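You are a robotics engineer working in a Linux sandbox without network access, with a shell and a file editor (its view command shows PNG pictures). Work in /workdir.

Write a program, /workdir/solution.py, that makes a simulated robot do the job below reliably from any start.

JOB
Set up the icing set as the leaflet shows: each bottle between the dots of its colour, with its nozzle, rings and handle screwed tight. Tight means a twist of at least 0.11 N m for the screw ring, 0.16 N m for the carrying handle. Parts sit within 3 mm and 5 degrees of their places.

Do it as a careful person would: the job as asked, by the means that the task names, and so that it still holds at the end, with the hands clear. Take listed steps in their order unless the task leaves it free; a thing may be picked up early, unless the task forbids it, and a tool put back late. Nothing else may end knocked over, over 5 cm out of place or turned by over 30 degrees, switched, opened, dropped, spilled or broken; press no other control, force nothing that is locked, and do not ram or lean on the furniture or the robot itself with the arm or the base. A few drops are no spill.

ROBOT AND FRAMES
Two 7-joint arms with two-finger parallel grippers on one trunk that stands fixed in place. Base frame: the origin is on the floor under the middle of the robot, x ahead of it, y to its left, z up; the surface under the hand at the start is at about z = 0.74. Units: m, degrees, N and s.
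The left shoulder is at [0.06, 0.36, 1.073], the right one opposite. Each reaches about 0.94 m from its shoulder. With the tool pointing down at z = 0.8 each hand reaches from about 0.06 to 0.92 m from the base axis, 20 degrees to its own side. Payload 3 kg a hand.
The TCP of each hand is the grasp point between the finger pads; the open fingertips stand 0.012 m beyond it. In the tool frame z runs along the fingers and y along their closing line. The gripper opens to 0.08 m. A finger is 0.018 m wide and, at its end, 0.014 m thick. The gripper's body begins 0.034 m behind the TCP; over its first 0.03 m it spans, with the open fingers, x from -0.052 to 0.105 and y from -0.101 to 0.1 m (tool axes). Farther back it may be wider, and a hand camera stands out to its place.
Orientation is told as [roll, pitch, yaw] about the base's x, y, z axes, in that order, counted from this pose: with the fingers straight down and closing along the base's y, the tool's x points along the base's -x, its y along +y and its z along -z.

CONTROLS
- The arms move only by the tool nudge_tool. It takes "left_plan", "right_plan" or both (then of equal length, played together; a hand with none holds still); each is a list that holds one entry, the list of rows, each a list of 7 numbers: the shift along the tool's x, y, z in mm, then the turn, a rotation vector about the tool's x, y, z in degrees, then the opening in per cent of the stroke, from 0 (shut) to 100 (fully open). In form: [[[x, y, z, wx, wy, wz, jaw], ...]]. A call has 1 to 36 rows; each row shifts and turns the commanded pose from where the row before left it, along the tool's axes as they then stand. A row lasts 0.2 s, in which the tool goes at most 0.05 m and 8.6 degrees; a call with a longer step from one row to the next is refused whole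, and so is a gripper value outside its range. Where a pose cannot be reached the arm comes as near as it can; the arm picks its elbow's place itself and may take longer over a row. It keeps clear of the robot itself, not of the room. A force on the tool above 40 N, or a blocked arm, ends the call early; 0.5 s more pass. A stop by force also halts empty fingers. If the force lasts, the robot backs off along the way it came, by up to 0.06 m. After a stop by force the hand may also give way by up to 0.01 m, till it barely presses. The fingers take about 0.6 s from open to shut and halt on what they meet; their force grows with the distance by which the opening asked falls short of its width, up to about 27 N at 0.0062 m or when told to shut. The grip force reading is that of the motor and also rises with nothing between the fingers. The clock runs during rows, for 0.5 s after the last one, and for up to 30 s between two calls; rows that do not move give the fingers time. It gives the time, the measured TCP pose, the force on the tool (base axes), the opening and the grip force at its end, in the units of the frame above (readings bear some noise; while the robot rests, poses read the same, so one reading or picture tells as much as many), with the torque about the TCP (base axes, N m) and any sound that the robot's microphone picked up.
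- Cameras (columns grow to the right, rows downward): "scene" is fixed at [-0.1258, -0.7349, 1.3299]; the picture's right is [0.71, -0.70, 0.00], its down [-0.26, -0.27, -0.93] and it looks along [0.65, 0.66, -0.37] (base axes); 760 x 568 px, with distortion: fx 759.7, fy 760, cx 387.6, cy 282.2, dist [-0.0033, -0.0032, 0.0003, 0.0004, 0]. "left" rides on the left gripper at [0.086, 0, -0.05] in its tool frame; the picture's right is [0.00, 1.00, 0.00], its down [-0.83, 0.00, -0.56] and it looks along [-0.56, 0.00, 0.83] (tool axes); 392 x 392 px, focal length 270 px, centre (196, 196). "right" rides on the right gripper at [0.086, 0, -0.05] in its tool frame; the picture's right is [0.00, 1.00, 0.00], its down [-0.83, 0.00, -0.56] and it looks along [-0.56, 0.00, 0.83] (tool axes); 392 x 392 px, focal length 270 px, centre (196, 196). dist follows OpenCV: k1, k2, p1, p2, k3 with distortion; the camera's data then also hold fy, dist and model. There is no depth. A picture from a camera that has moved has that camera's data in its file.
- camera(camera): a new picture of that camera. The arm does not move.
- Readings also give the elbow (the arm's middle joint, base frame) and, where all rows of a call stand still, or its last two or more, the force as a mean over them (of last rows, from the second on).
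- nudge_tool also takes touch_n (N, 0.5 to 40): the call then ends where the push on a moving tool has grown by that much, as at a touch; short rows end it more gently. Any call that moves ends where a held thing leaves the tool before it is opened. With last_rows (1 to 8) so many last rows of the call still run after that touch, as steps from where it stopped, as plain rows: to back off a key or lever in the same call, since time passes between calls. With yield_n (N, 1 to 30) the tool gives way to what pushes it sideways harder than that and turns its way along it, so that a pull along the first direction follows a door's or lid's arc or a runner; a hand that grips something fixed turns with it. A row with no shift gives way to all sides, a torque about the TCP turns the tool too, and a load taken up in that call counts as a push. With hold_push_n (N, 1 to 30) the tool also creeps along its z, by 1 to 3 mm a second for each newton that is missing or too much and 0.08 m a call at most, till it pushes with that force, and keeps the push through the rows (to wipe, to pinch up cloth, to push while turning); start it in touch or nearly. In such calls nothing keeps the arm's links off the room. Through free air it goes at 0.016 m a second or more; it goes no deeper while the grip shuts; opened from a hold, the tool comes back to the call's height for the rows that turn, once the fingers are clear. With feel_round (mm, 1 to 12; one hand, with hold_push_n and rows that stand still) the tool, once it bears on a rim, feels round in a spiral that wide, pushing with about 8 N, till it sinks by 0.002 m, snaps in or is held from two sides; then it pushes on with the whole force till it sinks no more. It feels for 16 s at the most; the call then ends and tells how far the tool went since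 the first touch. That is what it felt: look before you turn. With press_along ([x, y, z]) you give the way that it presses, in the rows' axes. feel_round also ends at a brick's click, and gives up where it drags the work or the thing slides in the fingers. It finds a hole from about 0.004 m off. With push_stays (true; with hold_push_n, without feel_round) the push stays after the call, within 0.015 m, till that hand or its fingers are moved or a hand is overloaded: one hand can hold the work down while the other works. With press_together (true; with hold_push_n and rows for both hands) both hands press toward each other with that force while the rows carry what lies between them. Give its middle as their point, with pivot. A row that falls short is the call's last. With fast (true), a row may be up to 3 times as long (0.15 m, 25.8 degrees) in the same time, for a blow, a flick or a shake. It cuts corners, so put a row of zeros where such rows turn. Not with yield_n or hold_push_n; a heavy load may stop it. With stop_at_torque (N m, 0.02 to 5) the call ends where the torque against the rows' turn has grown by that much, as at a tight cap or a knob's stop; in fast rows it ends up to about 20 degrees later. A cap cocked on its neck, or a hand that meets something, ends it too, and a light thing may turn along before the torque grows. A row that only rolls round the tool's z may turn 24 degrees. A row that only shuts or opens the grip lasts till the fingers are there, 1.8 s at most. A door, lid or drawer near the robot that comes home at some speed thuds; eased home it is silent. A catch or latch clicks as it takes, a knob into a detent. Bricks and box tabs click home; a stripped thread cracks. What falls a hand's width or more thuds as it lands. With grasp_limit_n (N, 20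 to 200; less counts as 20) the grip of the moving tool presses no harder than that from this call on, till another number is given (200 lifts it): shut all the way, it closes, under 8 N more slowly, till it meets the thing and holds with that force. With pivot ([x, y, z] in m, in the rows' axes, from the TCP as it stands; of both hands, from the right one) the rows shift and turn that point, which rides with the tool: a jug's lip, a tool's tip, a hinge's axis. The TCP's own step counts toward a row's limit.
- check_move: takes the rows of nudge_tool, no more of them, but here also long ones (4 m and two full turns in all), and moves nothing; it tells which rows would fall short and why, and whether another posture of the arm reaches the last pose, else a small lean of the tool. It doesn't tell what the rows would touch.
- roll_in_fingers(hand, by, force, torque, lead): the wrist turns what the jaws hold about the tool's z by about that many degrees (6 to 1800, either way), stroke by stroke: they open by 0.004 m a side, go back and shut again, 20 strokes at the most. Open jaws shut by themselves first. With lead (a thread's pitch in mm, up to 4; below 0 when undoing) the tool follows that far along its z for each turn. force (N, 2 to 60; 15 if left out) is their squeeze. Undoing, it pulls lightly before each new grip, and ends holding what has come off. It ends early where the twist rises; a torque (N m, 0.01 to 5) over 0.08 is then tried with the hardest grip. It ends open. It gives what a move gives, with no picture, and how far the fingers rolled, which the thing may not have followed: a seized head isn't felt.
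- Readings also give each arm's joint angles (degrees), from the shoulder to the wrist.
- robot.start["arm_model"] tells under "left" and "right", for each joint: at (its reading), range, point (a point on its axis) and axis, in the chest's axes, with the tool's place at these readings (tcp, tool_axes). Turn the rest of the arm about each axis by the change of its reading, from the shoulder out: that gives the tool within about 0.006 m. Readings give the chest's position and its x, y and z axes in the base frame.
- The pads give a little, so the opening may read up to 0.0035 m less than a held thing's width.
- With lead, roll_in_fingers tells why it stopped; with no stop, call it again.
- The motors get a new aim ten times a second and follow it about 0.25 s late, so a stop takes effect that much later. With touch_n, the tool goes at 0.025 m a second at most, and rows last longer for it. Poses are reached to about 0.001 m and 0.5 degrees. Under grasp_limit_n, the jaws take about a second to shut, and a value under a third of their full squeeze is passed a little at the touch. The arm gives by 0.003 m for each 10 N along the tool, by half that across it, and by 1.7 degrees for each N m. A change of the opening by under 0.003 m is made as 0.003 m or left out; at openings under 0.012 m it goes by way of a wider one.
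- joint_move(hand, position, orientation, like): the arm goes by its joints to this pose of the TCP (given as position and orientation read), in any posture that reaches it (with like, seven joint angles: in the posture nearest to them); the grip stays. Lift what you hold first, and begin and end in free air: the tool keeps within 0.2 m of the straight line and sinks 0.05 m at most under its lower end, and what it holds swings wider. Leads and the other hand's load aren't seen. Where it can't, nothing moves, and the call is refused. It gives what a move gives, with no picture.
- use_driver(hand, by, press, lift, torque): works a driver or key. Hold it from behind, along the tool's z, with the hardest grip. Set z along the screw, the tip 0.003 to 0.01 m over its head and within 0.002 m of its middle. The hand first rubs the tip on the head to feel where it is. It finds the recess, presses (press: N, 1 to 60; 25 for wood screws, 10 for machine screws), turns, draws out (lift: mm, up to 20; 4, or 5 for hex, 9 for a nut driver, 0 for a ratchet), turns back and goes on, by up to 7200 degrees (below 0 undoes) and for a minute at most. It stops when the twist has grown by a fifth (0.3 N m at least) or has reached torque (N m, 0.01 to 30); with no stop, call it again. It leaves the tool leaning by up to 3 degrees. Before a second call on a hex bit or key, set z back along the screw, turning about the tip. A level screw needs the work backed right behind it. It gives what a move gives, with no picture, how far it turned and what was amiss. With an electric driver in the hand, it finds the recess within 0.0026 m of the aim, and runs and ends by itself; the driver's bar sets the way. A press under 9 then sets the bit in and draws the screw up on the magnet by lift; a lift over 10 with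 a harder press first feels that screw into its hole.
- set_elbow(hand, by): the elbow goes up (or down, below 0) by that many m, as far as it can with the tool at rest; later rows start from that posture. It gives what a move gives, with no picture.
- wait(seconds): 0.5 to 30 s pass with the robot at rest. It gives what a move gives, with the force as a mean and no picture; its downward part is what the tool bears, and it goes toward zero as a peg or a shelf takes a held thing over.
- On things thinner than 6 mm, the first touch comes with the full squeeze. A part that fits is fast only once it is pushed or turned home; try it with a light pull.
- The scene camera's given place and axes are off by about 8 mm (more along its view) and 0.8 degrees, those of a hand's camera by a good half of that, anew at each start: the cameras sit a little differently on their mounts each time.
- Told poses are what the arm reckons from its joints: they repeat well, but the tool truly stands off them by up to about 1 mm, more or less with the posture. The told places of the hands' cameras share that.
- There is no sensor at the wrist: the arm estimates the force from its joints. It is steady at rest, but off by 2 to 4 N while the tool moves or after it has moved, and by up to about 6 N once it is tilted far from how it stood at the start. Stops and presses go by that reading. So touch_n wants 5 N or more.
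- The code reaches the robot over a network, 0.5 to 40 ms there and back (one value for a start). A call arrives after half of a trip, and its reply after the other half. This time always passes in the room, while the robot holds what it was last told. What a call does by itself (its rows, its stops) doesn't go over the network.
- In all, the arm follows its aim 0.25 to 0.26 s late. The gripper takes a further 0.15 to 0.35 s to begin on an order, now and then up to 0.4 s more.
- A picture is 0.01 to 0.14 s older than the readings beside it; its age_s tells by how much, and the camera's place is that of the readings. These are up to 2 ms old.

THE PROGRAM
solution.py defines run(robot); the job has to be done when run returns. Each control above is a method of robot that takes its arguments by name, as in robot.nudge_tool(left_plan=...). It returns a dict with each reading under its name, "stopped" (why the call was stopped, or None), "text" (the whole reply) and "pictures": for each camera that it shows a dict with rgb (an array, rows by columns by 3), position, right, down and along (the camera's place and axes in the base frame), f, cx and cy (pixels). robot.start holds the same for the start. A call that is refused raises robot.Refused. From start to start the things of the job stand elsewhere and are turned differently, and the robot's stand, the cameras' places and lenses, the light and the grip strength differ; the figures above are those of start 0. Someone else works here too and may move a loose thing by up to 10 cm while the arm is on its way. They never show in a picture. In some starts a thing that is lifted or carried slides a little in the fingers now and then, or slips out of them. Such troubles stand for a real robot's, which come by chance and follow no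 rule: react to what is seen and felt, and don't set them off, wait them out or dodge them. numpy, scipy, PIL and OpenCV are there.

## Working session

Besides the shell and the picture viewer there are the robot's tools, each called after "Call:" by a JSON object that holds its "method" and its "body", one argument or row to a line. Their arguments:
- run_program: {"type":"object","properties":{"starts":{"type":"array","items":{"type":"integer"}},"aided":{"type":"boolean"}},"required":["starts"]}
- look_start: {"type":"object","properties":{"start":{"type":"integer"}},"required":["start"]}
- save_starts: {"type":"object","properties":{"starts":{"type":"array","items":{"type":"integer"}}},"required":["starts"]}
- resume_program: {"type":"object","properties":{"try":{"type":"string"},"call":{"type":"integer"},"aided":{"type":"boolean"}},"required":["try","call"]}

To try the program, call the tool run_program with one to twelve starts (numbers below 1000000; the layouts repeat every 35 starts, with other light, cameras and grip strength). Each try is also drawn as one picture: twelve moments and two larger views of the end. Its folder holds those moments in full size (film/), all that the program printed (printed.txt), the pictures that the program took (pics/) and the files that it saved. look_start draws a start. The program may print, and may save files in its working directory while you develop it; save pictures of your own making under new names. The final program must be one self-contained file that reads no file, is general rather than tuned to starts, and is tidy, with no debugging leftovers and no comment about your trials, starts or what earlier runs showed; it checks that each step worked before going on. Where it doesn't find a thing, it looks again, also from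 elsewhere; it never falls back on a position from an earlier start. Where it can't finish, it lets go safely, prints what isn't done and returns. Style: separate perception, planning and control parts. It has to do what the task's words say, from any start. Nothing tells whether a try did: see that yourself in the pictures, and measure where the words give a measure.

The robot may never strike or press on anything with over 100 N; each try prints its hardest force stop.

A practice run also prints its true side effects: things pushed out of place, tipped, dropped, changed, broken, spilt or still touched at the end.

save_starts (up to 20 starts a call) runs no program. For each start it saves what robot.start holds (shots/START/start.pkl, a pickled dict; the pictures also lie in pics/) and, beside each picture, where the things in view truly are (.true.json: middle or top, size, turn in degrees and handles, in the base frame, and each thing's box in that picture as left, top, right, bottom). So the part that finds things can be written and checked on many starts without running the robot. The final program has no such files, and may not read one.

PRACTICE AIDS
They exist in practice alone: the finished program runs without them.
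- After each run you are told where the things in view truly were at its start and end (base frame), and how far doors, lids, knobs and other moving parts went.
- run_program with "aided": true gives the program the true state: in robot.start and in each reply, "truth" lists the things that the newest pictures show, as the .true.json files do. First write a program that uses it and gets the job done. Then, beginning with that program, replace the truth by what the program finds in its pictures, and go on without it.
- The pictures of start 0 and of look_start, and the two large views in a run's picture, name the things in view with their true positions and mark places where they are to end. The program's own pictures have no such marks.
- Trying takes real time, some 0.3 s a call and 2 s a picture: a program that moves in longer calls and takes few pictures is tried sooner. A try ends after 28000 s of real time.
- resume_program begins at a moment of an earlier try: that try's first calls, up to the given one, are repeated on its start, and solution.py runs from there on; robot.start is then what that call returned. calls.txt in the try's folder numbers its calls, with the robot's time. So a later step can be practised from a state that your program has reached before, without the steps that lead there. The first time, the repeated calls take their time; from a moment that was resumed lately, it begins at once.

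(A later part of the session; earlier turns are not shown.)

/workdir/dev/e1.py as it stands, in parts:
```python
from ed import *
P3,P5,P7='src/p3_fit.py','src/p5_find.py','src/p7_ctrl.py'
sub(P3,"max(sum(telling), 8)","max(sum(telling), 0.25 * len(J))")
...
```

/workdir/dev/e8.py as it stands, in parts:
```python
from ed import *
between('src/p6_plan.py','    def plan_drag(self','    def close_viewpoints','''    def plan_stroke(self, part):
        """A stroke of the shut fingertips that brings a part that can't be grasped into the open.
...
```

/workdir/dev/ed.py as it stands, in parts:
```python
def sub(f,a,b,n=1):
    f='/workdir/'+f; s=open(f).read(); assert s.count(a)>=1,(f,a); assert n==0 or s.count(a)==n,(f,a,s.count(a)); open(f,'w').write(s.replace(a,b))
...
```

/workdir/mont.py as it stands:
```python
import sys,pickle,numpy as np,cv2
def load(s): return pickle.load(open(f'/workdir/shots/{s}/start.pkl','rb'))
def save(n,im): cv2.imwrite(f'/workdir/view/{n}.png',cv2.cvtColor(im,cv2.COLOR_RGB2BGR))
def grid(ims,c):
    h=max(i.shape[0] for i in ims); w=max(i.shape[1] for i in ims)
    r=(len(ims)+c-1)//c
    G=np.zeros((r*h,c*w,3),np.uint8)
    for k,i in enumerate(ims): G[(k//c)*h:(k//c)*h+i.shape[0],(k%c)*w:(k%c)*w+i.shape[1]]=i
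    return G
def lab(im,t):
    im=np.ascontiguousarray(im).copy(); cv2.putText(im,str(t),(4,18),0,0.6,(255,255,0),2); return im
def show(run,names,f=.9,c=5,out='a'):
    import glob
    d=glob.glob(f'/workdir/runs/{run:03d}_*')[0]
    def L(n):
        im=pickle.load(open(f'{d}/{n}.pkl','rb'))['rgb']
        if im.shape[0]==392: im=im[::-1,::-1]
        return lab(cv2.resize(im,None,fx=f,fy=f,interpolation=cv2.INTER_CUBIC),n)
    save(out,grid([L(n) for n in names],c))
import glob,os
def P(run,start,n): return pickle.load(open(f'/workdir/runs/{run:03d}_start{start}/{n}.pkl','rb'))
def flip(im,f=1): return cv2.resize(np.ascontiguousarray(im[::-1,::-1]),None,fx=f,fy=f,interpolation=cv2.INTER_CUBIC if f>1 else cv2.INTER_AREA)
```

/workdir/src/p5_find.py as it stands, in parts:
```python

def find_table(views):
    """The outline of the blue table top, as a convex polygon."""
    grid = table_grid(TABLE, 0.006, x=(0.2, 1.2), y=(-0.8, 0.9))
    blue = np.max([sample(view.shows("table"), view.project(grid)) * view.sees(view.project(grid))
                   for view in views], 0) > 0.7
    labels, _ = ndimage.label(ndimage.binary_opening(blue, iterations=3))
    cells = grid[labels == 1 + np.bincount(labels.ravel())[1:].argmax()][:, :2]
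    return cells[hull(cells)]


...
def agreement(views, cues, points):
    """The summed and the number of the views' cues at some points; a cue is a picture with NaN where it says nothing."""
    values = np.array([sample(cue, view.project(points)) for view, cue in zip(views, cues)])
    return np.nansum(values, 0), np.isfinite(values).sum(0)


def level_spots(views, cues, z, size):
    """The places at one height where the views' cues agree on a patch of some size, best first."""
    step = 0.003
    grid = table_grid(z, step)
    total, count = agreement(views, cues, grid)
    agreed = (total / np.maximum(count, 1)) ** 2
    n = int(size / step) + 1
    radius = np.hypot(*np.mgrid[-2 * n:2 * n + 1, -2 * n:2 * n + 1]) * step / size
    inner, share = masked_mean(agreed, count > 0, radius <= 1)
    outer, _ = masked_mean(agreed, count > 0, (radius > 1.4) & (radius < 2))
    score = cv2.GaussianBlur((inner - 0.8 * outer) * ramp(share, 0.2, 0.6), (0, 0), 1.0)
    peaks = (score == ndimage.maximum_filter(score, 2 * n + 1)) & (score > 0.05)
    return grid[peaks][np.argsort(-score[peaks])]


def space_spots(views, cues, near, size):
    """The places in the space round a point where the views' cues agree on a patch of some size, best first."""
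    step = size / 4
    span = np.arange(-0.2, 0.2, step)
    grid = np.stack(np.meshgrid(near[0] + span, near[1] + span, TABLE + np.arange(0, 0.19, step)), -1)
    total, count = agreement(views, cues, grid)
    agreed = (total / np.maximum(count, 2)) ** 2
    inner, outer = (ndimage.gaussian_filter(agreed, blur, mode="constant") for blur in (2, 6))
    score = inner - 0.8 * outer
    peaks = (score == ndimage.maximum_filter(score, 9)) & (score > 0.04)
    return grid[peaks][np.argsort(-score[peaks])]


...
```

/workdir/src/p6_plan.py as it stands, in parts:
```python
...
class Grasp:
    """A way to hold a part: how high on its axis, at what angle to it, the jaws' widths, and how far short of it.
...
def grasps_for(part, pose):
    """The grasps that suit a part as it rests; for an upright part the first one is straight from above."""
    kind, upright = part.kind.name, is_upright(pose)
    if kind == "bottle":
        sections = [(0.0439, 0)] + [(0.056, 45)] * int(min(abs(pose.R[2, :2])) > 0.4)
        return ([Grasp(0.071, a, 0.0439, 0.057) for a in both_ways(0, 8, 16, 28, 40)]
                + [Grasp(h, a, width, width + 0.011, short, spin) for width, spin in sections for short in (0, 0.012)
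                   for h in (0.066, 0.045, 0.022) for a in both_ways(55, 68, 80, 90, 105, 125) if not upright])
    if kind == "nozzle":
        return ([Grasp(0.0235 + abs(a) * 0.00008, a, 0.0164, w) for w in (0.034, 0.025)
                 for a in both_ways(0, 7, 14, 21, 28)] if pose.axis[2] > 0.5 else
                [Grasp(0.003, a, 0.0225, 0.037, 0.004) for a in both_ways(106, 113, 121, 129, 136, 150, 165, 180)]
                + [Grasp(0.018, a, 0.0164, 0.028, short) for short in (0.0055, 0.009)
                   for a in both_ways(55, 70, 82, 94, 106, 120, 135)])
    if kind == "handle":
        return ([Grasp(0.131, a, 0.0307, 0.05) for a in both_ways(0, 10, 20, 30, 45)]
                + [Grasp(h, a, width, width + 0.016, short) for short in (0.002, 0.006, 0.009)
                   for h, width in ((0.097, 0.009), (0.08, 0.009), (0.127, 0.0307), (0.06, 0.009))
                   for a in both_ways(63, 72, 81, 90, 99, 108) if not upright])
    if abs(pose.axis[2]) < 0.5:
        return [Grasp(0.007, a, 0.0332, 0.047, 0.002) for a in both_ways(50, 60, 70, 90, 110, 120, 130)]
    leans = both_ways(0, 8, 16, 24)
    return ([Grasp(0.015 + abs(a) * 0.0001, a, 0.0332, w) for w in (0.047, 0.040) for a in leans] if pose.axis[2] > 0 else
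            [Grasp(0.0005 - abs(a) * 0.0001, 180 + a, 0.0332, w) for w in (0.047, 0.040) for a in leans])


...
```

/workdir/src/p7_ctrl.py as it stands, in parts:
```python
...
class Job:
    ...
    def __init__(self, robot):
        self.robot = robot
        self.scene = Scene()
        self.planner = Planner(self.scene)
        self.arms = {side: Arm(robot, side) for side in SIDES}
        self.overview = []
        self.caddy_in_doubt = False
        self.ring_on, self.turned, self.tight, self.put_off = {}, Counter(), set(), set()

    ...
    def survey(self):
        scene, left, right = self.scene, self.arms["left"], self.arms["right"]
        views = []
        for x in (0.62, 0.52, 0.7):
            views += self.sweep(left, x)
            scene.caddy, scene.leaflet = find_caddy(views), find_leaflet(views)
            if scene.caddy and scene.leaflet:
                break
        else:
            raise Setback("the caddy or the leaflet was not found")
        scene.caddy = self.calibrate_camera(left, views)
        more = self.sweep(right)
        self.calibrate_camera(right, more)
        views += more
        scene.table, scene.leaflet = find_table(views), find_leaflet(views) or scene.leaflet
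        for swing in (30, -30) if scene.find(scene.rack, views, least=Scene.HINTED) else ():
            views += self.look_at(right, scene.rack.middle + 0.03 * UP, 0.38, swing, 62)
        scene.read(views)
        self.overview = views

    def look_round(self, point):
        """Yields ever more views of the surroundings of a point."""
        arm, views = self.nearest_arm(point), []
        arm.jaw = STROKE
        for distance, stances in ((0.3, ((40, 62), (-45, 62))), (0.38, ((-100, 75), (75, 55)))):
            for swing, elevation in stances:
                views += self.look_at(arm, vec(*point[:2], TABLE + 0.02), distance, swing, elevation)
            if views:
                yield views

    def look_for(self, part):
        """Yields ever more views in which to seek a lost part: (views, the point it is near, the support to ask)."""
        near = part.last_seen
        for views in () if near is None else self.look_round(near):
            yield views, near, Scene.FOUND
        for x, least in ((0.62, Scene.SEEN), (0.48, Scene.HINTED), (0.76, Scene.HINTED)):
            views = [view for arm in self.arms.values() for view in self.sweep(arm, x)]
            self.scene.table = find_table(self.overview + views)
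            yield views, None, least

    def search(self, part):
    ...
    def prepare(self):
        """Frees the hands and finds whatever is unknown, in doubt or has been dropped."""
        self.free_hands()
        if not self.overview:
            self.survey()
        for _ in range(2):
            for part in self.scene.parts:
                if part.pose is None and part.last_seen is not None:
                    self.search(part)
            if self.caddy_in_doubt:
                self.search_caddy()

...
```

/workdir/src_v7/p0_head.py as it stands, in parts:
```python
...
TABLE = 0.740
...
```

```bash
cd /workdir && cp -r src src_v8 && cd dev && python - <<'E'
from ed import *
sub('src/p5_find.py','''    total, count = agreement(views, cues, grid)
    agreed = (total / np.maximum(count, 2)) ** 2
''','''    slices = (agreement(views, cues, points) for points in grid)
    agreed = np.array([(total / np.maximum(count, 2)) ** 2 for total, count in slices], np.float32)
''')
sub('src/p5_find.py','''    span = np.arange(-0.2, 0.2, step)
    grid = np.stack(np.meshgrid(near[0] + span, near[1] + span, TABLE + np.arange(0, 0.19, step)), -1)
''','''    span, heights = np.arange(-0.2, 0.2, step), np.arange(0, 0.19, step)
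    grid = np.stack(np.meshgrid(*map(np.float32, (near[0] + span, near[1] + span, TABLE + heights)), copy=False), -1)
''')
sub('src/p5_find.py','''def find_table(views):
    """The outline of the blue table top, as a convex polygon."""''','''def find_table(views, known=np.empty((0, 2))):
    """The outline of the blue table top, as a convex polygon that takes in the part of it that is known already."""''')
sub('src/p5_find.py','''    cells = grid[labels == 1 + np.bincount(labels.ravel())[1:].argmax()][:, :2]
''','''    cells = np.vstack([known, grid[labels == 1 + np.bincount(labels.ravel(), minlength=2)[1:].argmax()][:, :2]])
''')
sub('src/p7_ctrl.py','''        self.overview = []
        self.caddy_in_doubt = False
''','''        self.surveyed = self.caddy_in_doubt = False
''')
sub('src/p7_ctrl.py','        self.overview = views\n','        self.surveyed = True\n')
sub('src/p7_ctrl.py','''            self.scene.table = find_table(self.overview + views)
            yield views, None, least
''','''            if views:
                self.scene.table = find_table(views, self.scene.table)
                yield views, None, least
''')
sub('src/p7_ctrl.py','if not self.overview:','if not self.surveyed:')
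sub('src/p6_plan.py','''[Grasp(0.018, a, 0.0164, 0.028, short) for short in (0.0055, 0.009)''','''[Grasp(0.0192 + 0.0002 * abs(abs(a) - 90), a, 0.0164, 0.028, short) for short in (0.0055, 0.009)''')
E
cd .. && ./S 24 101 | cut -c1-1500; ./L 24 101 860 1010 210 | grep -v "refit\|plan "
```

```text
## 024_start101
f.74/1(0,e1) f.85/0(0,e1) f.81/0(0,e1) f.77/0(0,e2) f.82/0(0,e1) f.90/0(0,e0) f.86/0(0,e0) f.82/0(0,e1) f.83/0(0,e1) f.96/0(0,e1) f.89/0(0,e1) 
80.0 DROP pink bottle 0.157 elbow f.88/90(90,e1) f.82/90(90,e1) relay elbow !139.0 the held thing left the tool f.90/90(90,e2) f.87/90(90,e1) relay pink bottle ok t3 240s 
290.8 DROP chocolate bottle 0.117 f.72/91(90,e2) f.81/90(90,e1) relay f.77/89(90,e1) f.76/89(90,e1) relay chocolate bottle ok t2 256s elbow 
555.9 DROP gold nozzle 0.181 f.61/110(105,e1) f.73/108(105,e0) elbow relay hand_over elbow gold nozzle ok t2 272s 
821.0 DROP blue nozzle 0.207 f.78/106(105,e1) f.75/104(105,e1) elbow drag f.75/103(104,e1) f.77/106(104,e0) drag f.76/103(104,e1) f.73/101(104,e2) drag f.78/104(104,e1) f.74/100(104,e2) drag elbow f.75/104(104,e1) elbow f.73/101(104,e1) drag f.76/104(104,e1) elbow f.71/100(104,e2) drag f.78/103(104,e1) elbow f.74/100(104,e1) drag f.75/103(104,e1) elbow f.75/100(104,e2) drag f.76/104(104,e1) elbow f.77/101(104,e1) drag f.80/105(104,e1) f.80/104(104,e1) drag elbow !1612.9 the blue nozzle could not be brought within  f.86/104(104,e2) f.79/104(104,e1) blue nozzle FAILED t2 838s elbow 
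1664.4 DROP silver nozzle 0.236 f.49/101(105,e1) f.47/104(105,e1) f.47/0(105,e64) f.64/106(105,e1) relay hand_over elbow silver nozzle ok t2 208s 
1858.6 DROP ring 0.101 f.93/0(0,e1) f.88/0(0,e1) elbow ring pink ok t2 78s ring green skipped t0 0s 
1937.9 DROP ring 0.153 f.94/0(0,e1) f.91/0(0,e1) ring chocolate ok t2 88s 
2030.8 DROP handle 0.238 f.71/0(0,e0) f.71/0(0,e1) elbow handle ok t2 111s
 872.4 #308 nudge r 17 [0.3401,-0.4704,1.0804] [0.0,-0.0,-0.0] F [1.1,0.1,1.0] op 0.0801 
 874.8 #309 set_e l {by: 0.15} [0.3403,0.4712,1.0786] [0.0,-0.0,-0.0] F [-0.8,-0.5,-0.2] op 0.0337 E[-0.12,0.36,1.34] 
 878.6 #310 nudge l 14 [0.6261,0.0944,0.9653] [-0.0,6.0,18.0] F [0.5,0.9,0.4] op 0.0801 
 881.0 #312 nudge l 6 [0.6417,0.1284,0.9657] [0.0,5.0,-21.0] F [-0.7,-1.5,-0.4] op 0.0801 
 883.2 #313 nudge l 7 [0.6598,0.1692,0.9658] [0.0,6.0,-67.0] F [-0.5,-0.9,-0.7] op 0.0801 
 883.2 caddy sup 0.83 seen 0.61 [-0.1,-0.2,-0.1] [0.6843,0.1131,0.7398] turn 0.0
 883.2 caddy sup 0.83 seen 0.61 [-0.1,-0.2,-0.1] [0.6843,0.1131,0.7398] turn 0.0
 883.2 caddy sup 0.83 seen 0.62 [0.0,-0.0,-0.0] [0.6843,0.1131,0.7398] turn 0.0
 883.2 caddy sup 0.83 seen 0.62 [0.0,-0.0,-0.0] [0.6843,0.1131,0.7398] turn 0.0
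 883.2 == seat_nozzle green
 883.2 handover blue nozzle 2.0s None
 883.2 -- make_room blue nozzle
 883.2 handover blue nozzle 1.6s None
 883.2 DUMP 18 drag
 883.2 -- drag blue nozzle
 916.6 #315 nudge l 13 [0.3387,0.4695,1.079] [-0.0,0.0,-0.0] F [0.7,0.8,-0.1] op 0.0801 
 921.1 #316 nudge r 16 [0.6699,-0.0405,0.8692] [21.0,-11.0,58.0] F [-1.0,-0.2,-1.2] op 0.0 
 923.2 #317 nudge r 4 [0.6546,-0.0132,0.7965] [21.0,-11.0,58.0] F [0.3,-1.3,0.8] op 0.0 
 924.9 #318 nudge r 5 {touch_n: 6} [0.65,-0.0061,0.7844] [21.0,-12.0,58.0] F [0.7,-1.1,-0.5] op 0.0 
 926.9 #319 nudge r 5 {touch_n: 6} [0.6505,-0.0061,0.7751] [21.0,-12.0,58.0] F [1.2,1.0,1.7] op 0.0 STOP stopped in row 5 (right hand): TOUCH 
 927.9 #320 nudge r 1 [0.6506,-0.0061,0.7749] [21.0,-12.0,58.0] F [0.1,0.3,4.8] op 0.0 
 935.8 #321 nudge r 36 {touch_n: 15} [0.5462,0.0212,0.7714] [21.0,-12.0,58.0] F [1.6,0.4,1.3] op 0.0 
 938.8 #322 nudge r 11 {touch_n: 15} [0.5142,0.0288,0.7702] [21.0,-12.0,58.0] F [1.0,1.2,-0.1] op 0.0 
 940.5 #323 nudge r 4 [0.535,-0.0062,0.862] [21.0,-12.0,58.0] F [0.6,-0.5,-0.7] op 0.0 
 940.5 DUMP 19 search
 940.5 == search blue nozzle
 943.6 #324 nudge r 11 [0.4577,0.0239,0.9636] [-0.0,6.0,-0.0] F [1.4,-1.4,0.3] op 0.0799 
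 943.6 TRUE blue leaf nozzle [0.642,-0.004,0.748] yaw -127.0 tilt 104 was [0.653,-0.011,0.749]
 946.5 #326 nudge r 6 [0.483,-0.0037,0.9635] [-0.0,4.0,39.0] F [-0.2,-0.7,-0.5] op 0.0799 
 948.8 #327 nudge r 7 [0.513,-0.0368,0.965] [-0.0,6.0,85.0] F [-1.2,0.6,-1.4] op 0.0799 
 948.8 find blue nozzle [72,73] 15.4s | 0.75 at [0.6415,-0.0039,0.7483] tilt 102.6 err [-0.5,0.1,0.3] tilt 104 | 0.69 at [0.6397,-0.0044,0.7507] tilt 95.5 err [-2.3,-0.4,2.7] tilt 104
 948.8 DUMP 20 inspect
 948.8 -- inspect blue nozzle
 968.4 #329 nudge r 8 [0.6564,-0.022,0.8567] [0.0,-1.0,132.0] F [-2.0,0.0,-1.0] op 0.0799 
 971.3 #331 nudge r 7 [0.6406,-0.0212,0.8568] [0.0,-0.0,86.0] F [0.0,0.0,0.2] op 0.0799 
 974.1 #332 nudge r 7 [0.6237,-0.0191,0.8562] [0.0,-1.0,41.0] F [0.1,0.7,0.3] op 0.0799 
 974.1 find blue nozzle [74,75] 1.0s | 0.77 at [0.6416,-0.004,0.7478] tilt 105.5 err [-0.4,0.0,-0.2] tilt 104 | 0.73 at [0.6416,-0.0046,0.749] tilt 102.2 err [-0.4,-0.6,1.0] tilt 104
 974.1 handover blue nozzle 2.8s None
 974.1 -- make_room blue nozzle
 974.1 handover blue nozzle 2.7s None
 974.1 DUMP 21 drag
 974.1 -- drag blue nozzle
1006.1 #334 nudge r 6 [0.6597,-0.0337,0.8685] [21.0,-12.0,58.0] F [0.2,-0.6,0.2] op 0.0 
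1007.7 #335 nudge r 4 [0.6434,-0.0056,0.796] [21.0,-12.0,58.0] F [-0.5,-1.2,1.6] op 0.0 
1009.4 #336 nudge r 5 {touch_n: 6} [0.6395,0.0019,0.7835] [21.0,-12.0,58.0] F [0.7,-1.0,1.3] op 0.0 
```

```bash
cd /workdir && cat dev/lib.py dev/t_v.py; ./L 24 101 1006 1612 150 | grep "touch_n\|TRUE\|nudge r 1 " | head -50
```

```text
import sys,glob; sys.path.insert(0,'/workdir')
from mont import *
for f in sorted(glob.glob('/workdir/src/p*.py')): exec(compile(open(f).read(),f,'exec'))
R0=np.diag([-1.,1,-1])
S11=[35,38,43,47,49,55,60,61,62,69]
def toolof(S,h): return Pose(S[h+'_position'],Rotation.from_euler('xyz',S[h+'_orientation'],degrees=True).as_matrix()@R0)
def handof(p):
    S=p['state']; return min(('left','right'),key=lambda h:np.linalg.norm(np.array(S[h+'_position'])-p['position']))
def mkview(p,cal):
    h=handof(p); S=p['state']; v=View(p,toolof(S,h),S[h+'_opening'],cal[:6] if h=='left' else cal[6:12]); v.truth=p.get('truth'); v.hand=h; return v
def draw(v,items,f=3,crop=None,gamma=.7):
    im=cv2.resize((255*(v.rgb/255)**gamma).astype(np.uint8),None,fx=f,fy=f,interpolation=cv2.INTER_CUBIC); U=[]
    for k,(sh,pose) in enumerate(items):
        X,N=sh.outline(pose,v); uv=(v.project(pose@X)+.5)*f-.5; U.append(uv)
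        for u in uv:
            if 0<=u[0]<392*f-1 and 0<=u[1]<392*f-1: im[int(round(u[1])),int(round(u[0]))]=(255,0,0); im[int(round(u[1])),min(int(round(u[0]))+1,392*f-1)]=(255,255,0)
    if crop:
        c=(np.vstack(U).min(0)+np.vstack(U).max(0))/2; im=cv2.getRectSubPix(im,(crop,crop),(float(round(c[0]))+.5,float(round(c[1]))+.5))
    return np.ascontiguousarray(im[::-1,::-1])
def true_poses(truth):
    out=[]
    for t in truth:
        n=t['name']; c=np.array(t['centre'])
        sh=BOTTLE if 'bottle' in n else RING if 'ring' in n else HANDLE if 'handle' in n else NOZZLE if 'nozzle' in n and 'rack' not in n else None
        if sh is None or t['tilt']>5: continue
        out.append((n,sh,Pose(vec(c[0],c[1],t['foot_top_z'][0]),turn(UP,t['yaw']))))
    return out
def V(run,start,n):
    d=P(run,start,'v%03d'%n); m=d['mount']
    if not np.any(m):
        f='/workdir/runs/%03d_start%d/mount_%s.pkl'%(run,start,d['side'])
        if os.path.exists(f): m=pickle.load(open(f,'rb'))
    v=View(d['pic'],Pose(*d['tool']),d['opening'],m); v.truth=d['truth']; v.n=n; v.side=d['side']; v.load=d['load']; return v
def sheet(run,start,ns,f=1.0,c=4,out='a'):
    save(out,grid([lab(flip(P(run,start,'v%03d'%n)['pic']['rgb'],f),n) for n in ns],c))
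def tr(v,key): return [t for t in v.truth if key in t['name']]
from lib import *
ims=[]
for a in sys.argv[2:]:
    s,n=map(int,a.split(':')); ims.append(lab(flip(P(int(sys.argv[1]),s,'v%03d'%n)['pic']['rgb'],1),a))
save('a',grid(ims,3))
1009.4 #336 nudge r 5 {touch_n: 6} [0.6395,0.0019,0.7835] [21.0,-12.0,58.0] F [0.7,-1.0,1.3] op 0.0 
1011.4 #337 nudge r 5 {touch_n: 6} [0.64,0.0019,0.775] [21.0,-12.0,58.0] F [0.7,-0.5,1.6] op 0.0 STOP stopped in row 5 (right hand): TOUCH 
1012.3 #338 nudge r 1 [0.6401,0.002,0.7748] [21.0,-12.0,58.0] F [-0.3,-0.5,5.0] op 0.0 
1020.3 #339 nudge r 36 {touch_n: 15} [0.5381,0.0305,0.7747] [21.0,-12.0,58.0] F [0.8,-0.1,0.1] op 0.0 
1024.0 #340 nudge r 15 {touch_n: 15} [0.4962,0.0424,0.7754] [21.0,-12.0,58.0] F [1.2,-2.1,1.1] op 0.0 
1028.9 TRUE blue leaf nozzle [0.624,0.006,0.748] yaw -123.0 tilt 104 was [0.642,-0.004,0.748]
1088.1 #354 nudge r 5 {touch_n: 6} [0.6328,0.0048,0.7796] [-13.0,-21.0,62.0] F [0.3,0.4,-0.2] op 0.0 
1089.8 #355 nudge r 5 {touch_n: 6} [0.6338,0.0046,0.7772] [-13.0,-21.0,62.0] F [1.6,-0.4,0.8] op 0.0 STOP stopped in row 4 (right hand): TOUCH 
1090.8 #356 nudge r 1 [0.634,0.0049,0.777] [-13.0,-21.0,62.0] F [1.6,0.0,3.6] op 0.0 
1098.9 #357 nudge r 36 {touch_n: 15} [0.5292,0.0323,0.7767] [-13.0,-21.0,62.0] F [1.2,-1.4,0.2] op 0.0 
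1101.9 #358 nudge r 11 {touch_n: 15} [0.497,0.0413,0.7771] [-13.0,-21.0,62.0] F [1.5,-0.3,-1.1] op 0.0 
1160.9 #373 nudge r 5 {touch_n: 6} [0.6317,0.005,0.7797] [-13.0,-21.0,62.0] F [0.3,0.2,-0.2] op 0.0 
1162.5 #374 nudge r 5 {touch_n: 6} [0.6317,0.0054,0.7776] [-13.0,-21.0,62.0] F [0.4,1.1,0.1] op 0.0 STOP stopped in row 4 (right hand): TOUCH 
1163.5 #375 nudge r 1 [0.6314,0.0053,0.7774] [-13.0,-21.0,62.0] F [1.6,-0.1,2.2] op 0.0 
1171.5 #376 nudge r 36 {touch_n: 15} [0.5267,0.0335,0.7769] [-13.0,-21.0,62.0] F [-0.3,0.5,-0.4] op 0.0 
1174.4 #377 nudge r 11 {touch_n: 15} [0.4953,0.0425,0.7771] [-13.0,-21.0,62.0] F [1.1,0.3,-0.7] op 0.0 
1236.3 #392 nudge r 5 {touch_n: 6} [0.6294,0.0065,0.7795] [-13.0,-20.0,62.0] F [0.3,1.0,-0.1] op 0.0 
1237.9 #393 nudge r 5 {touch_n: 6} [0.6298,0.0072,0.7776] [-13.0,-20.0,62.0] F [0.0,0.7,1.1] op 0.0 STOP stopped in row 4 (right hand): TOUCH 
1238.8 #394 nudge r 1 [0.6297,0.0067,0.7774] [-13.0,-20.0,62.0] F [1.6,1.2,3.5] op 0.0 
1246.8 #395 nudge r 36 {touch_n: 15} [0.5247,0.0339,0.7765] [-13.0,-20.0,62.0] F [1.6,0.1,1.0] op 0.0 
1249.7 #396 nudge r 11 {touch_n: 15} [0.4925,0.0428,0.7774] [-13.0,-20.0,62.0] F [-0.1,0.6,-1.2] op 0.0 
1308.9 #411 nudge r 5 {touch_n: 6} [0.6274,0.0074,0.7805] [-12.0,-20.0,62.0] F [0.0,-0.1,-0.1] op 0.0 
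1310.5 #412 nudge r 5 {touch_n: 6} [0.6279,0.0078,0.7774] [-12.0,-20.0,62.0] F [1.2,-0.6,0.9] op 0.0 STOP stopped in row 4 (right hand): TOUCH 
1311.4 #413 nudge r 1 [0.628,0.0078,0.7772] [-13.0,-21.0,62.0] F [-0.3,-0.6,4.5] op 0.0 
1319.4 #414 nudge r 36 {touch_n: 15} [0.5244,0.0366,0.7733] [-12.0,-21.0,62.0] F [-0.3,0.0,-0.6] op 0.0 
1321.7 #415 nudge r 8 {touch_n: 15} [0.502,0.0429,0.7735] [-12.0,-21.0,62.0] F [0.0,1.4,-0.1] op 0.0 
1376.7 #430 nudge r 5 {touch_n: 6} [0.6267,0.0086,0.7793] [-13.0,-21.0,62.0] F [0.8,-0.2,0.0] op 0.0 
1378.4 #431 nudge r 5 {touch_n: 6} [0.6271,0.0095,0.7775] [-13.0,-21.0,62.0] F [0.7,-0.2,-0.7] op 0.0 STOP stopped in row 5 (right hand): TOUCH 
1379.4 #432 nudge r 1 [0.6272,0.0094,0.7774] [-13.0,-21.0,62.0] F [0.9,0.7,4.0] op 0.0 
1387.4 #433 nudge r 36 {touch_n: 15} [0.5223,0.0369,0.7767] [-13.0,-21.0,62.0] F [0.2,-0.2,-1.1] op 0.0 
1389.7 #434 nudge r 8 {touch_n: 15} [0.4991,0.0433,0.777] [-13.0,-21.0,62.0] F [1.0,-0.4,0.6] op 0.0 
1448.5 #449 nudge r 6 {touch_n: 6} [0.6249,0.0101,0.7794] [-12.0,-21.0,62.0] F [0.6,0.4,-0.3] op 0.0 
1450.6 #450 nudge r 5 {touch_n: 6} [0.6251,0.0103,0.7774] [-12.0,-21.0,62.0] F [-0.2,0.3,0.8] op 0.0 STOP stopped in row 4 (right hand): TOUCH 
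1451.5 #451 nudge r 1 [0.6252,0.0104,0.7773] [-12.0,-21.0,62.0] F [-0.3,-0.2,4.0] op 0.0 
1459.6 #452 nudge r 36 {touch_n: 15} [0.5214,0.0392,0.7735] [-12.0,-21.0,62.0] F [1.7,-0.1,0.3] op 0.0 
1461.9 #453 nudge r 8 {touch_n: 15} [0.4992,0.045,0.7733] [-12.0,-21.0,62.0] F [0.0,-0.1,-0.8] op 0.0 
1516.0 #468 nudge r 5 {touch_n: 6} [0.6233,0.0125,0.779] [-12.0,-21.0,62.0] F [0.1,-0.5,0.8] op 0.0 
1517.5 #469 nudge r 5 {touch_n: 6} [0.6239,0.0134,0.7774] [-12.0,-20.0,62.0] F [-1.6,-0.4,1.1] op 0.0 STOP stopped in row 4 (right hand): TOUCH 
1518.5 #470 nudge r 1 [0.6241,0.0135,0.7773] [-12.0,-21.0,62.0] F [-2.1,-0.6,4.2] op 0.0 
1526.4 #471 nudge r 36 {touch_n: 15} [0.5201,0.0412,0.7736] [-12.0,-21.0,62.0] F [0.0,0.3,0.7] op 0.0 
1529.6 #472 nudge r 8 {touch_n: 15} [0.4978,0.0479,0.7727] [-12.0,-21.0,62.0] F [0.2,-0.5,1.1] op 0.0 
1598.2 #490 nudge r 5 {touch_n: 6} [0.6205,0.0124,0.778] [-13.0,-20.0,62.0] F [0.5,0.5,0.0] op 0.0 
1599.5 #491 nudge r 5 {touch_n: 6} [0.6209,0.0125,0.7775] [-13.0,-20.0,62.0] F [0.4,-1.0,1.6] op 0.0 STOP stopped in row 3 (right hand): TOUCH 
1600.5 #492 nudge r 1 [0.6207,0.0127,0.7773] [-13.0,-21.0,62.0] F [1.7,-0.5,3.8] op 0.0 
1608.4 #493 nudge r 36 {touch_n: 15} [0.5156,0.0405,0.7766] [-13.0,-21.0,62.0] F [0.9,0.6,-0.5] op 0.0 
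1611.4 #494 nudge r 8 {touch_n: 15} [0.4931,0.047,0.7772] [-13.0,-20.0,62.0] F [-0.2,1.1,0.6] op 0.0 
```

```bash
cd /workdir/dev && export OMP_NUM_THREADS=1 OPENBLAS_NUM_THREADS=1 && python t_v.py 24 101:72 101:73 101:74 101:75
```

```text
(no output)
```

View /workdir/view/a.png

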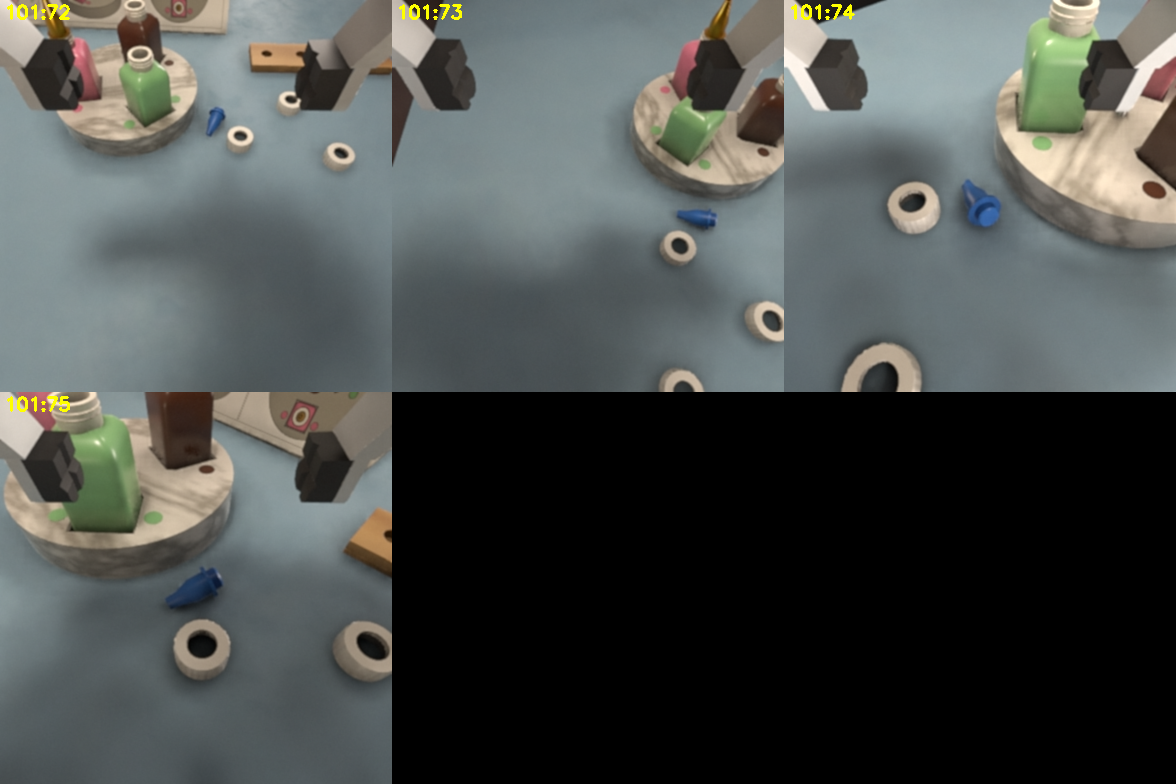

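```bash
cd /workdir && for s in 96 90 102 95; do ./S 24 $s | cut -c1-2200; done; grep -c "" /dev/null; grep -H "DUMP.*drag" runs/024_start*/log.txt | sed 's/runs.024_start//; s/.log.txt//' | awk '{printf "%s%s:%s ", $1,$2,$4}'
```

```text
## 024_start96
f.94/0(0,e2) f.77/0(0,e2) f.80/0(0,e2) f.84/0(0,e2) f.53/95(94,e2) f.88/0(0,e0) f.87/0(0,e1) f.83/0(0,e0) f.88/0(0,e1) f.98/0(0,e1) f.87/0(0,e1) 
191.3 DROP gold nozzle 0.115 elbow f.58/94(105,e2) f.72/105(105,e2) drag elbow f.72/106(104,e2) f.74/106(104,e3) drag f.74/105(104,e2) f.72/106(104,e2) drag f.74/106(104,e2) f.73/105(104,e2) relay f.70/106(105,e2) f.76/106(105,e1) relay elbow hand_over elbow !817.9 the fingers did not close on the gold nozzle f.92/0(0,e1) f.90/0(0,e2) gold nozzle FAILED t2 672s elbow 
864.5 DROP blue nozzle 0.115 f.78/105(105,e2) f.75/104(105,e3) relay !930.8 the fingers did not close on the blue nozzle f.88/106(105,e1) f.84/106(105,e2) relay f.83/105(105,e2) f.72/104(105,e1) relay hand_over elbow blue nozzle ok t3 342s relay elbow 
1218.7 DROP silver nozzle 0.198 f.65/106(105,e2) f.72/104(105,e1) relay hand_over elbow silver nozzle ok t2 171s ring pink skipped t0 0s 
1365.3 DROP ring 0.187 f.72/90(90,e2) f.72/91(90,e2) elbow relay f.83/180(180,e2) f.75/180(180,e2) relay hand_over elbow !1542.5 the held thing left the tool f.89/0(0,e1) f.86/0(0,e1) ring green ok t3 263s f.72/94(94,e1) relay 
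1686.5 DROP handle 0.245 f.69/87(87,e1) relay elbow handle ok t2 158s
## 024_start90
f.64/1(0,e2) f.78/0(0,e1) f.81/0(0,e2) f.75/0(0,e1) f.55/94(94,e1) f.81/0(0,e1) f.80/0(0,e3) f.74/0(0,e1) f.89/0(0,e3) f.92/0(0,e1) f.75/0(0,e1) 
95.5 DROP green bottle 0.059 f.79/0(0,e1) f.86/0(0,e1) green bottle ok t2 79s 
235.7 DROP gold nozzle 0.143 f.73/108(105,e1) f.79/105(105,e1) elbow drag elbow f.73/108(105,e1) f.79/106(105,e0) drag f.74/109(105,e1) f.74/105(105,e1) relay f.67/104(104,e0) f.66/105(104,e1) relay hand_over gold nozzle ok t2 562s elbow 
823.0 DROP silver nozzle 0.180 f.52/107(105,e1) f.65/105(105,e1) relay elbow !961.3 the held thing left the tool f.67/105(105,e1) f.53/102(105,e0) relay hand_over elbow !1099.8 the held thing left the tool f.86/0(0,e1) f.76/0(0,e1) !1174.1 the fingers did not close on the silver nozz f.87/0(0,e1) f.70/0(0,e1) silver nozzle FAILED t4 390s elbow 
1262.8 DROP ring 0.120 f.90/0(0,e1) f.94/0(0,e1) ring green ok t2 87s ring chocolate skipped t0 0s f.63/93(93,e1) relay 
1371.5 DROP handle 0.204 f.64/82(81,e1) f.69/82(81,e0) relay handle ok t2 152s
## 024_start102
f.85/0(0,e1) f.84/0(0,e1) f.80/0(0,e1) f.83/0(0,e1) f.97/0(0,e2) f.89/0(0,e1) f.87/0(0,e1) f.92/0(0,e1) f.99/0(0,e1) f.89/0(0,e1) 
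95.3 DROP green bottle 0.119 f.76/0(0,e1) f.80/0(0,e1) green bottle ok t2 102s 
201.2 DROP chocolate bottle 0.208 f.77/0(0,e1) f.76/0(0,e1) chocolate bottle ok t2 109s 
320.9 DROP gold nozzle 0.106 f.81/105(105,e2) f.77/105(105,e2) relay elbow f.71/106(105,e1) f.73/108(105,e0) relay hand_over elbow !618.3 the held thing left the tool f.95/0(0,e1) f.92/0(0,e1) gold nozzle ok t3 386s 
696.9 DROP blue nozzle 0.224 elbow f.84/105(105,e1) f.76/104(105,e1) drag f.76/105(104,e0) f.78/105(104,e1) drag f.79/106(104,e1) f.78/106(104,e1) relay f.77/107(104,e1) f.76/105(104,e2) relay hand_over elbow blue nozzle ok t2 384s elbow 
1090.5 DROP silver nozzle 0.152 f.71/101(105,e3) f.66/104(105,e2) relay f.72/104(104,e1) f.65/102(104,e1) relay hand_over !1331.2 the held thing left the tool elbow f.85/0(0,e1) f.79/0(0,e1) elbow silver nozzle ok t3 335s 
1418.8 DROP ring 0.099 f.90/0(0,e1) f.91/0(0,e1) relay WRIST elbow ring pink ok t2 134s 
1548.2 DROP ring 0.217 elbow f.37/92(51,e99) f.39/90(51,e88) elbow f.42/94(51,e98) f.48/0(51,e99) f.51/90(0,e243) f.32/84(0,e189) f.41/95(0,e178) f.34/0(0,e100) f.44/0(0,e96) f.41/123(51,e130) f.34/0(51,e28) f.35/0(0,e99) !1819.2 the ring was not found. f.29/0(0,e1) f.22/0(0,e1) elbow f.29/0(0,e1) elbow f.25/0(0,e1) elbow f.00/0(0,e222) !1931.0 the blue nozzle was not found. ring green skipped t1 398s elbow 
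1955.6 DROP ring 0.215 f.89/0(0,e1) f.87/0(0,e1) ring chocolate ok t2 97s !2038.9 the held thing left the tool elbow f.56/88(87,e1) f.60/88(87,e0) relay elbow !2112.1 the held thing left the tool f.74/87(88,e1) f.71/88(88,e1) relay elbow !2178.6 the held thing left the tool f.73/87(87,e1) f.67/88(87,e0) relay elbow handle ok t4 255s
## 024_start95
f.79/0(0,e2) f.84/0(0,e1) f.78/0(0,e1) f.83/0(0,e2) f.57/93(92,e2) f.95/0(0,e1) f.89/0(0,e1) f.80/0(0,e1) f.69/0(0,e2) f.94/0(0,e2) f.88/0(0,e2) 
90.0 DROP pink bottle 0.053 f.89/90(90,e0) f.92/90(90,e1) !129.1 the pink bottle is hemmed in. relay !175.5 the held thing left the tool f.89/90(90,e1) f.83/89(90,e1) drag f.87/90(90,e1) f.90/90(90,e1) drag f.90/90(90,e1) f.94/90(90,e1) drag f.90/90(90,e1) f.91/90(90,e1) drag f.89/90(90,e2) f.93/90(90,e1) drag f.89/90(90,e1) f.93/90(90,e1) relay f.94/89(90,e1) f.88/90(90,e1) relay !741.0 the held thing left the tool f.89/90(90,e1) pink bottle FAILED t4 764s relay elbow 
849.4 DROP chocolate bottle 0.227 f.81/89(90,e0) f.75/89(90,e0) relay f.75/91(90,e2) f.75/90(90,e1) relay elbow chocolate bottle ok t2 292s gold nozzle skipped t0 0s 
1142.7 DROP blue nozzle 0.197 elbow f.86/106(105,e2) elbow f.79/105(105,e1) relay hand_over elbow blue nozzle ok t2 149s elbow 
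1297.1 DROP silver nozzle 0.208 f.45/110(105,e7) f.49/103(105,e2) elbow f.52/0(105,e201) f.52/106(105,e0) f.61/103(105,e1) relay hand_over elbow silver nozzle ok t2 256s ring pink skipped t0 0s 
1543.9 DROP ring 0.068 elbow f.94/0(0,e1) elbow f.90/0(0,e1) ring green ok t2 81s elbow f.62/92(92,e2) relay 
1684.5 DROP handle 0.228 elbow f.54/94(87,e7) f.56/89(87,e2) relay f.96/0(0,e1) handle ok t2 145s
0
101:883.2:18 101:974.1:21 101:1051.3DUMP:drag 101:1123.0DUMP:drag 101:1200.0DUMP:drag 101:1272.3DUMP:drag 101:1340.4DUMP:drag 101:1410.9DUMP:drag 101:1480.1DUMP:drag 101:1555.1DUMP:drag 102:753.9:15 102:831.2:18 90:311.1:5 90:420.5:8 95:207.6:6 95:276.2:9 95:371.9:12 95:465.9:15 95:560.1:18 96:257.2:3 96:362.1:6 96:480.3:9 
```

```bash
cd /workdir/dev && export OMP_NUM_THREADS=1 OPENBLAS_NUM_THREADS=1 && ../L 24 95 88 745 170 | grep "TRUE\|find\|plan \|touch_n: 15\|--\|PRINT" | cut -c1-170 | head -70
```

```text
 92.6 PRINT Setback: dropped pink bottle.
 100.6 TRUE pink icing bottle [0.731,0.297,0.768] yaw -140.0 tilt 90 was [0.683,0.388,0.789]
 105.8 find pink bottle [15,16] 7.9s | 0.89 at [0.731,0.2973,0.7683] tilt 90.4 err [0.0,0.3,0.3] tilt 90 yaw 0.8 | 0.88 at [0.731,0.2973,0.7683] tilt 90.4 err [0.0,0.3,0.
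 105.8 -- inspect pink bottle
 121.3 find pink bottle [17,18] 0.2s | 0.92 at [0.7308,0.297,0.7686] tilt 90.2 err [-0.2,0.0,0.6] tilt 90 yaw 0.4 | 0.03 at [0.6818,0.1953,0.7992] tilt 0.0 err [-49.2,-10
 129.1 plan pink bottle 0.5s None
 129.1 plan pink bottle 0.4s None
 129.1 plan pink bottle 0.4s None
 129.1 plan pink bottle 0.5s None
 129.1 plan pink bottle 0.5s None
 129.1 plan pink bottle 0.6s None
 129.1 plan pink bottle 1.2s None
 129.1 plan pink bottle 0.4s None
 129.1 plan pink bottle 0.4s None
 129.1 -- make_room pink bottle
 129.1 plan green bottle 0.1s (left,cost 0.67,[0.071,0.0,0.057,0.0],[0.585,0.362,0.812],[0.44,0.19,24.99,79.45],[0.4,0.02,0.811],[0.4,-0.0,21.04,45.0])
 129.1 plan pink bottle 0.6s None
 129.1 plan pink bottle 0.5s None
 129.1 plan pink bottle 0.6s None
 129.1 plan pink bottle 0.4s None
 129.1 plan pink bottle 0.4s None
 129.1 plan pink bottle 0.4s None
 129.1 plan pink bottle 0.4s None
 129.1 plan pink bottle 0.4s None
 129.1 plan pink bottle 0.2s None
 129.1 plan pink bottle 0.3s None
 129.1 plan pink bottle 0.2s None
 129.1 plan pink bottle 0.2s None
 129.1 plan pink bottle 0.3s None
 129.1 plan pink bottle 0.2s None
 129.1 plan pink bottle 0.2s None
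 129.1 plan pink bottle 0.2s None
 129.1 plan pink bottle 0.5s None
 129.1 plan pink bottle 0.4s None
 129.1 PRINT Setback: the pink bottle is hemmed in.
 129.1 plan pink bottle 0.4s None
 129.1 plan pink bottle 0.4s None
 129.1 plan pink bottle 0.3s None
 129.1 plan pink bottle 0.3s None
 129.1 plan pink bottle 0.3s None
 129.1 plan pink bottle 0.3s None
 129.1 plan pink bottle 0.3s None
 129.1 plan pink bottle 0.3s None
 129.1 plan pink bottle 0.4s None
 129.1 -- make_room pink bottle
 129.1 plan green bottle 0.0s (left,cost 0.67,[0.071,0.0,0.057,0.0],[0.585,0.362,0.812],[0.44,0.19,24.99,79.45],[0.4,0.02,0.811],[0.4,-0.0,21.04,45.0])
 129.1 plan pink bottle 0.4s None
 129.1 plan pink bottle 0.3s None
 129.1 plan pink bottle 0.2s None
 129.1 plan pink bottle 0.4s None
 129.1 plan pink bottle 0.4s None
 129.1 plan pink bottle 0.3s None
 129.1 plan pink bottle 0.3s None
 129.1 plan pink bottle 0.3s None
 129.1 plan pink bottle 0.5s None
 129.1 plan pink bottle 0.6s None
 129.1 plan pink bottle 0.5s None
 129.1 plan pink bottle 0.4s None
 129.1 plan pink bottle 0.6s None
 129.1 plan pink bottle 0.5s None
 129.1 plan pink bottle 0.4s None
 129.1 plan pink bottle 0.5s None
 129.1 plan pink bottle 0.4s None
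 129.1 plan pink bottle 0.4s None
 129.1 plan green bottle 0.1s (left,cost 0.67,[0.071,0.0,0.057,0.0],[0.585,0.362,0.812],[0.44,0.19,24.99,79.45],[0.4,0.02,0.811],[0.4,-0.0,21.04,45.0])
 129.1 -- relay green bottle
 129.1 -- take green bottle
 175.5 PRINT Setback: stopped in row 10 (left hand): the held thing left the tool; the commanded pose is now the measured one.
 184.8 TRUE green icing bottle [0.489,0.35,0.762] yaw -141.0 tilt 90 was [0.586,0.362,0.789]
 189.3 find green bottle [22,23] 0.8s | 0.89 at [0.4885,0.3501,0.7623] tilt 90.0 err [-0.5,0.1,0.3] tilt 90 yaw 10.4 | 0.15 at [0.4891,0.325,0.7891] tilt 0.0 err [0.1,-25
```

```bash
cd /workdir/dev && export OMP_NUM_THREADS=1 OPENBLAS_NUM_THREADS=1 && ../L 24 95 186 745 170 | grep "TRUE\|touch_n: 15\|-- \|PRINT\|find" | cut -c1-130 | head -50;  python t_v.py 24 95:15 95:17 95:22 95:26 95:34 95:42
```

```text
 189.3 find green bottle [22,23] 0.8s | 0.89 at [0.4885,0.3501,0.7623] tilt 90.0 err [-0.5,0.1,0.3] tilt 90 yaw 10.4 | 0.15 at [0.
 189.3 -- inspect green bottle
 197.8 find green bottle [24,25] 1.7s | 0.83 at [0.4882,0.3501,0.7626] tilt 89.4 err [-0.8,0.1,0.6] tilt 90 yaw -0.6 | 0.83 at [0.
 207.6 -- make_room pink bottle
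 207.6 -- drag pink bottle
 245.3 #89 nudge l 14 {touch_n: 15} [0.7097,0.3168,0.8083] [0.0,-0.0,-60.0] F [1.8,-3.3,4.3] op 0.0 
 252.3 TRUE pink icing bottle [0.704,0.324,0.768] yaw -140.0 tilt 90 was [0.731,0.297,0.768]
 257.1 find pink bottle [28,29] 12.0s | 0.87 at [0.7028,0.3242,0.7688] tilt 89.6 err [-1.2,0.2,0.8] tilt 90 yaw -0.6 | 0.87 at [0.
 257.1 -- inspect pink bottle
 276.2 find pink bottle [30,31] 1.4s | 0.90 at [0.7032,0.3238,0.7689] tilt 90.5 err [-0.8,-0.2,0.9] tilt 90 yaw 0.8 | 0.03 at [0.6
 276.2 -- make_room pink bottle
 276.2 -- drag pink bottle
 321.2 #108 nudge l 10 {touch_n: 15} [0.6895,0.3366,0.8081] [0.0,0.0,-60.0] F [0.0,-1.7,3.9] op 0.0 
 328.8 TRUE pink icing bottle [0.683,0.344,0.768] yaw -140.0 tilt 90 was [0.704,0.324,0.768]
 334.4 find pink bottle [32,33] 34.6s | 0.90 at [0.6825,0.3446,0.7687] tilt 90.2 err [-0.5,0.6,0.7] tilt 90 yaw 0.2 | 0.90 at [0.6
 334.4 -- inspect pink bottle
 371.9 find pink bottle [34,35] 0.6s | 0.94 at [0.6826,0.3447,0.7685] tilt 90.0 err [-0.4,0.7,0.5] tilt 90 yaw -0.2 | 0.00 at [0.6
 371.9 -- make_room pink bottle
 371.9 -- drag pink bottle
 415.6 #127 nudge l 10 {touch_n: 15} [0.7114,0.3162,0.8085] [0.0,-0.0,-60.0] F [-0.7,-0.5,5.2] op 0.0 
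 422.8 TRUE pink icing bottle [0.705,0.324,0.768] yaw -140.0 tilt 90 was [0.683,0.344,0.768]
 428.8 find pink bottle [36,37] 48.8s | 0.90 at [0.7042,0.324,0.769] tilt 90.5 err [-0.8,-0.0,1.0] tilt 90 yaw 0.6 | 0.90 at [0.70
 428.8 -- inspect pink bottle
 465.9 find pink bottle [38,39] 0.3s | 0.91 at [0.7044,0.324,0.7688] tilt 90.3 err [-0.6,-0.0,0.8] tilt 90 yaw 0.6 | 0.02 at [0.68
 465.9 -- make_room pink bottle
 465.9 -- drag pink bottle
 510.5 #146 nudge l 11 {touch_n: 15} [0.6855,0.3298,0.8084] [0.0,0.0,-60.0] F [2.1,-1.5,5.3] op 0.0 
 517.1 TRUE pink icing bottle [0.68,0.338,0.768] yaw -140.0 tilt 90 was [0.705,0.324,0.768]
 522.6 find pink bottle [40,41] 48.1s | 0.89 at [0.6789,0.3378,0.769] tilt 90.3 err [-1.1,-0.2,1.0] tilt 90 yaw 0.3 | 0.89 at [0.6
 522.6 -- inspect pink bottle
 560.1 find pink bottle [42,43] 0.6s | 0.93 at [0.679,0.3378,0.769] tilt 90.1 err [-1.0,-0.2,1.0] tilt 90 yaw -0.0 | 0.00 at [0.60
 560.1 -- make_room pink bottle
 560.1 -- drag pink bottle
 605.2 #165 nudge l 10 {touch_n: 15} [0.658,0.3369,0.8065] [0.0,-0.0,-60.0] F [0.6,-1.2,0.6] op 0.0 
 611.1 TRUE pink icing bottle [0.647,0.335,0.762] yaw 73.0 tilt 90 was [0.68,0.338,0.768]
 615.6 find pink bottle [44,45] 67.7s | 0.89 at [0.6463,0.3354,0.7622] tilt 90.4 err [-0.7,0.4,0.2] tilt 90 yaw 9.7 | 0.88 at [0.6
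 615.6 -- inspect pink bottle
 653.6 find pink bottle [46,47] 0.3s | 0.93 at [0.6463,0.3351,0.7624] tilt 90.4 err [-0.7,0.1,0.4] tilt 90 yaw 12.3 | 0.01 at [0.6
 653.6 -- relay pink bottle
 653.6 -- take pink bottle
 686.5 TRUE pink icing bottle [0.4,0.021,0.806] yaw 77.0 tilt 90 was [0.647,0.335,0.762]
 696.6 TRUE pink icing bottle [0.399,0.02,0.762] yaw -180.0 tilt 90 was [0.4,0.021,0.806]
 701.1 find pink bottle [50,51] 2.4s | 0.94 at [0.3984,0.0205,0.762] tilt 89.4 err [-0.6,0.5,0.0] tilt 90 yaw 0.3 | 0.55 at [0.379
 701.1 -- inspect pink bottle
 712.6 find pink bottle [52,53] 0.3s | 0.88 at [0.398,0.0204,0.763] tilt 90.0 err [-1.0,0.4,1.0] tilt 90 yaw -36.1
 712.6 -- relay pink bottle
 712.6 -- take pink bottle
 741.0 PRINT Setback: stopped in row 6 (left hand): the held thing left the tool; the commanded pose is now the measured one.
```

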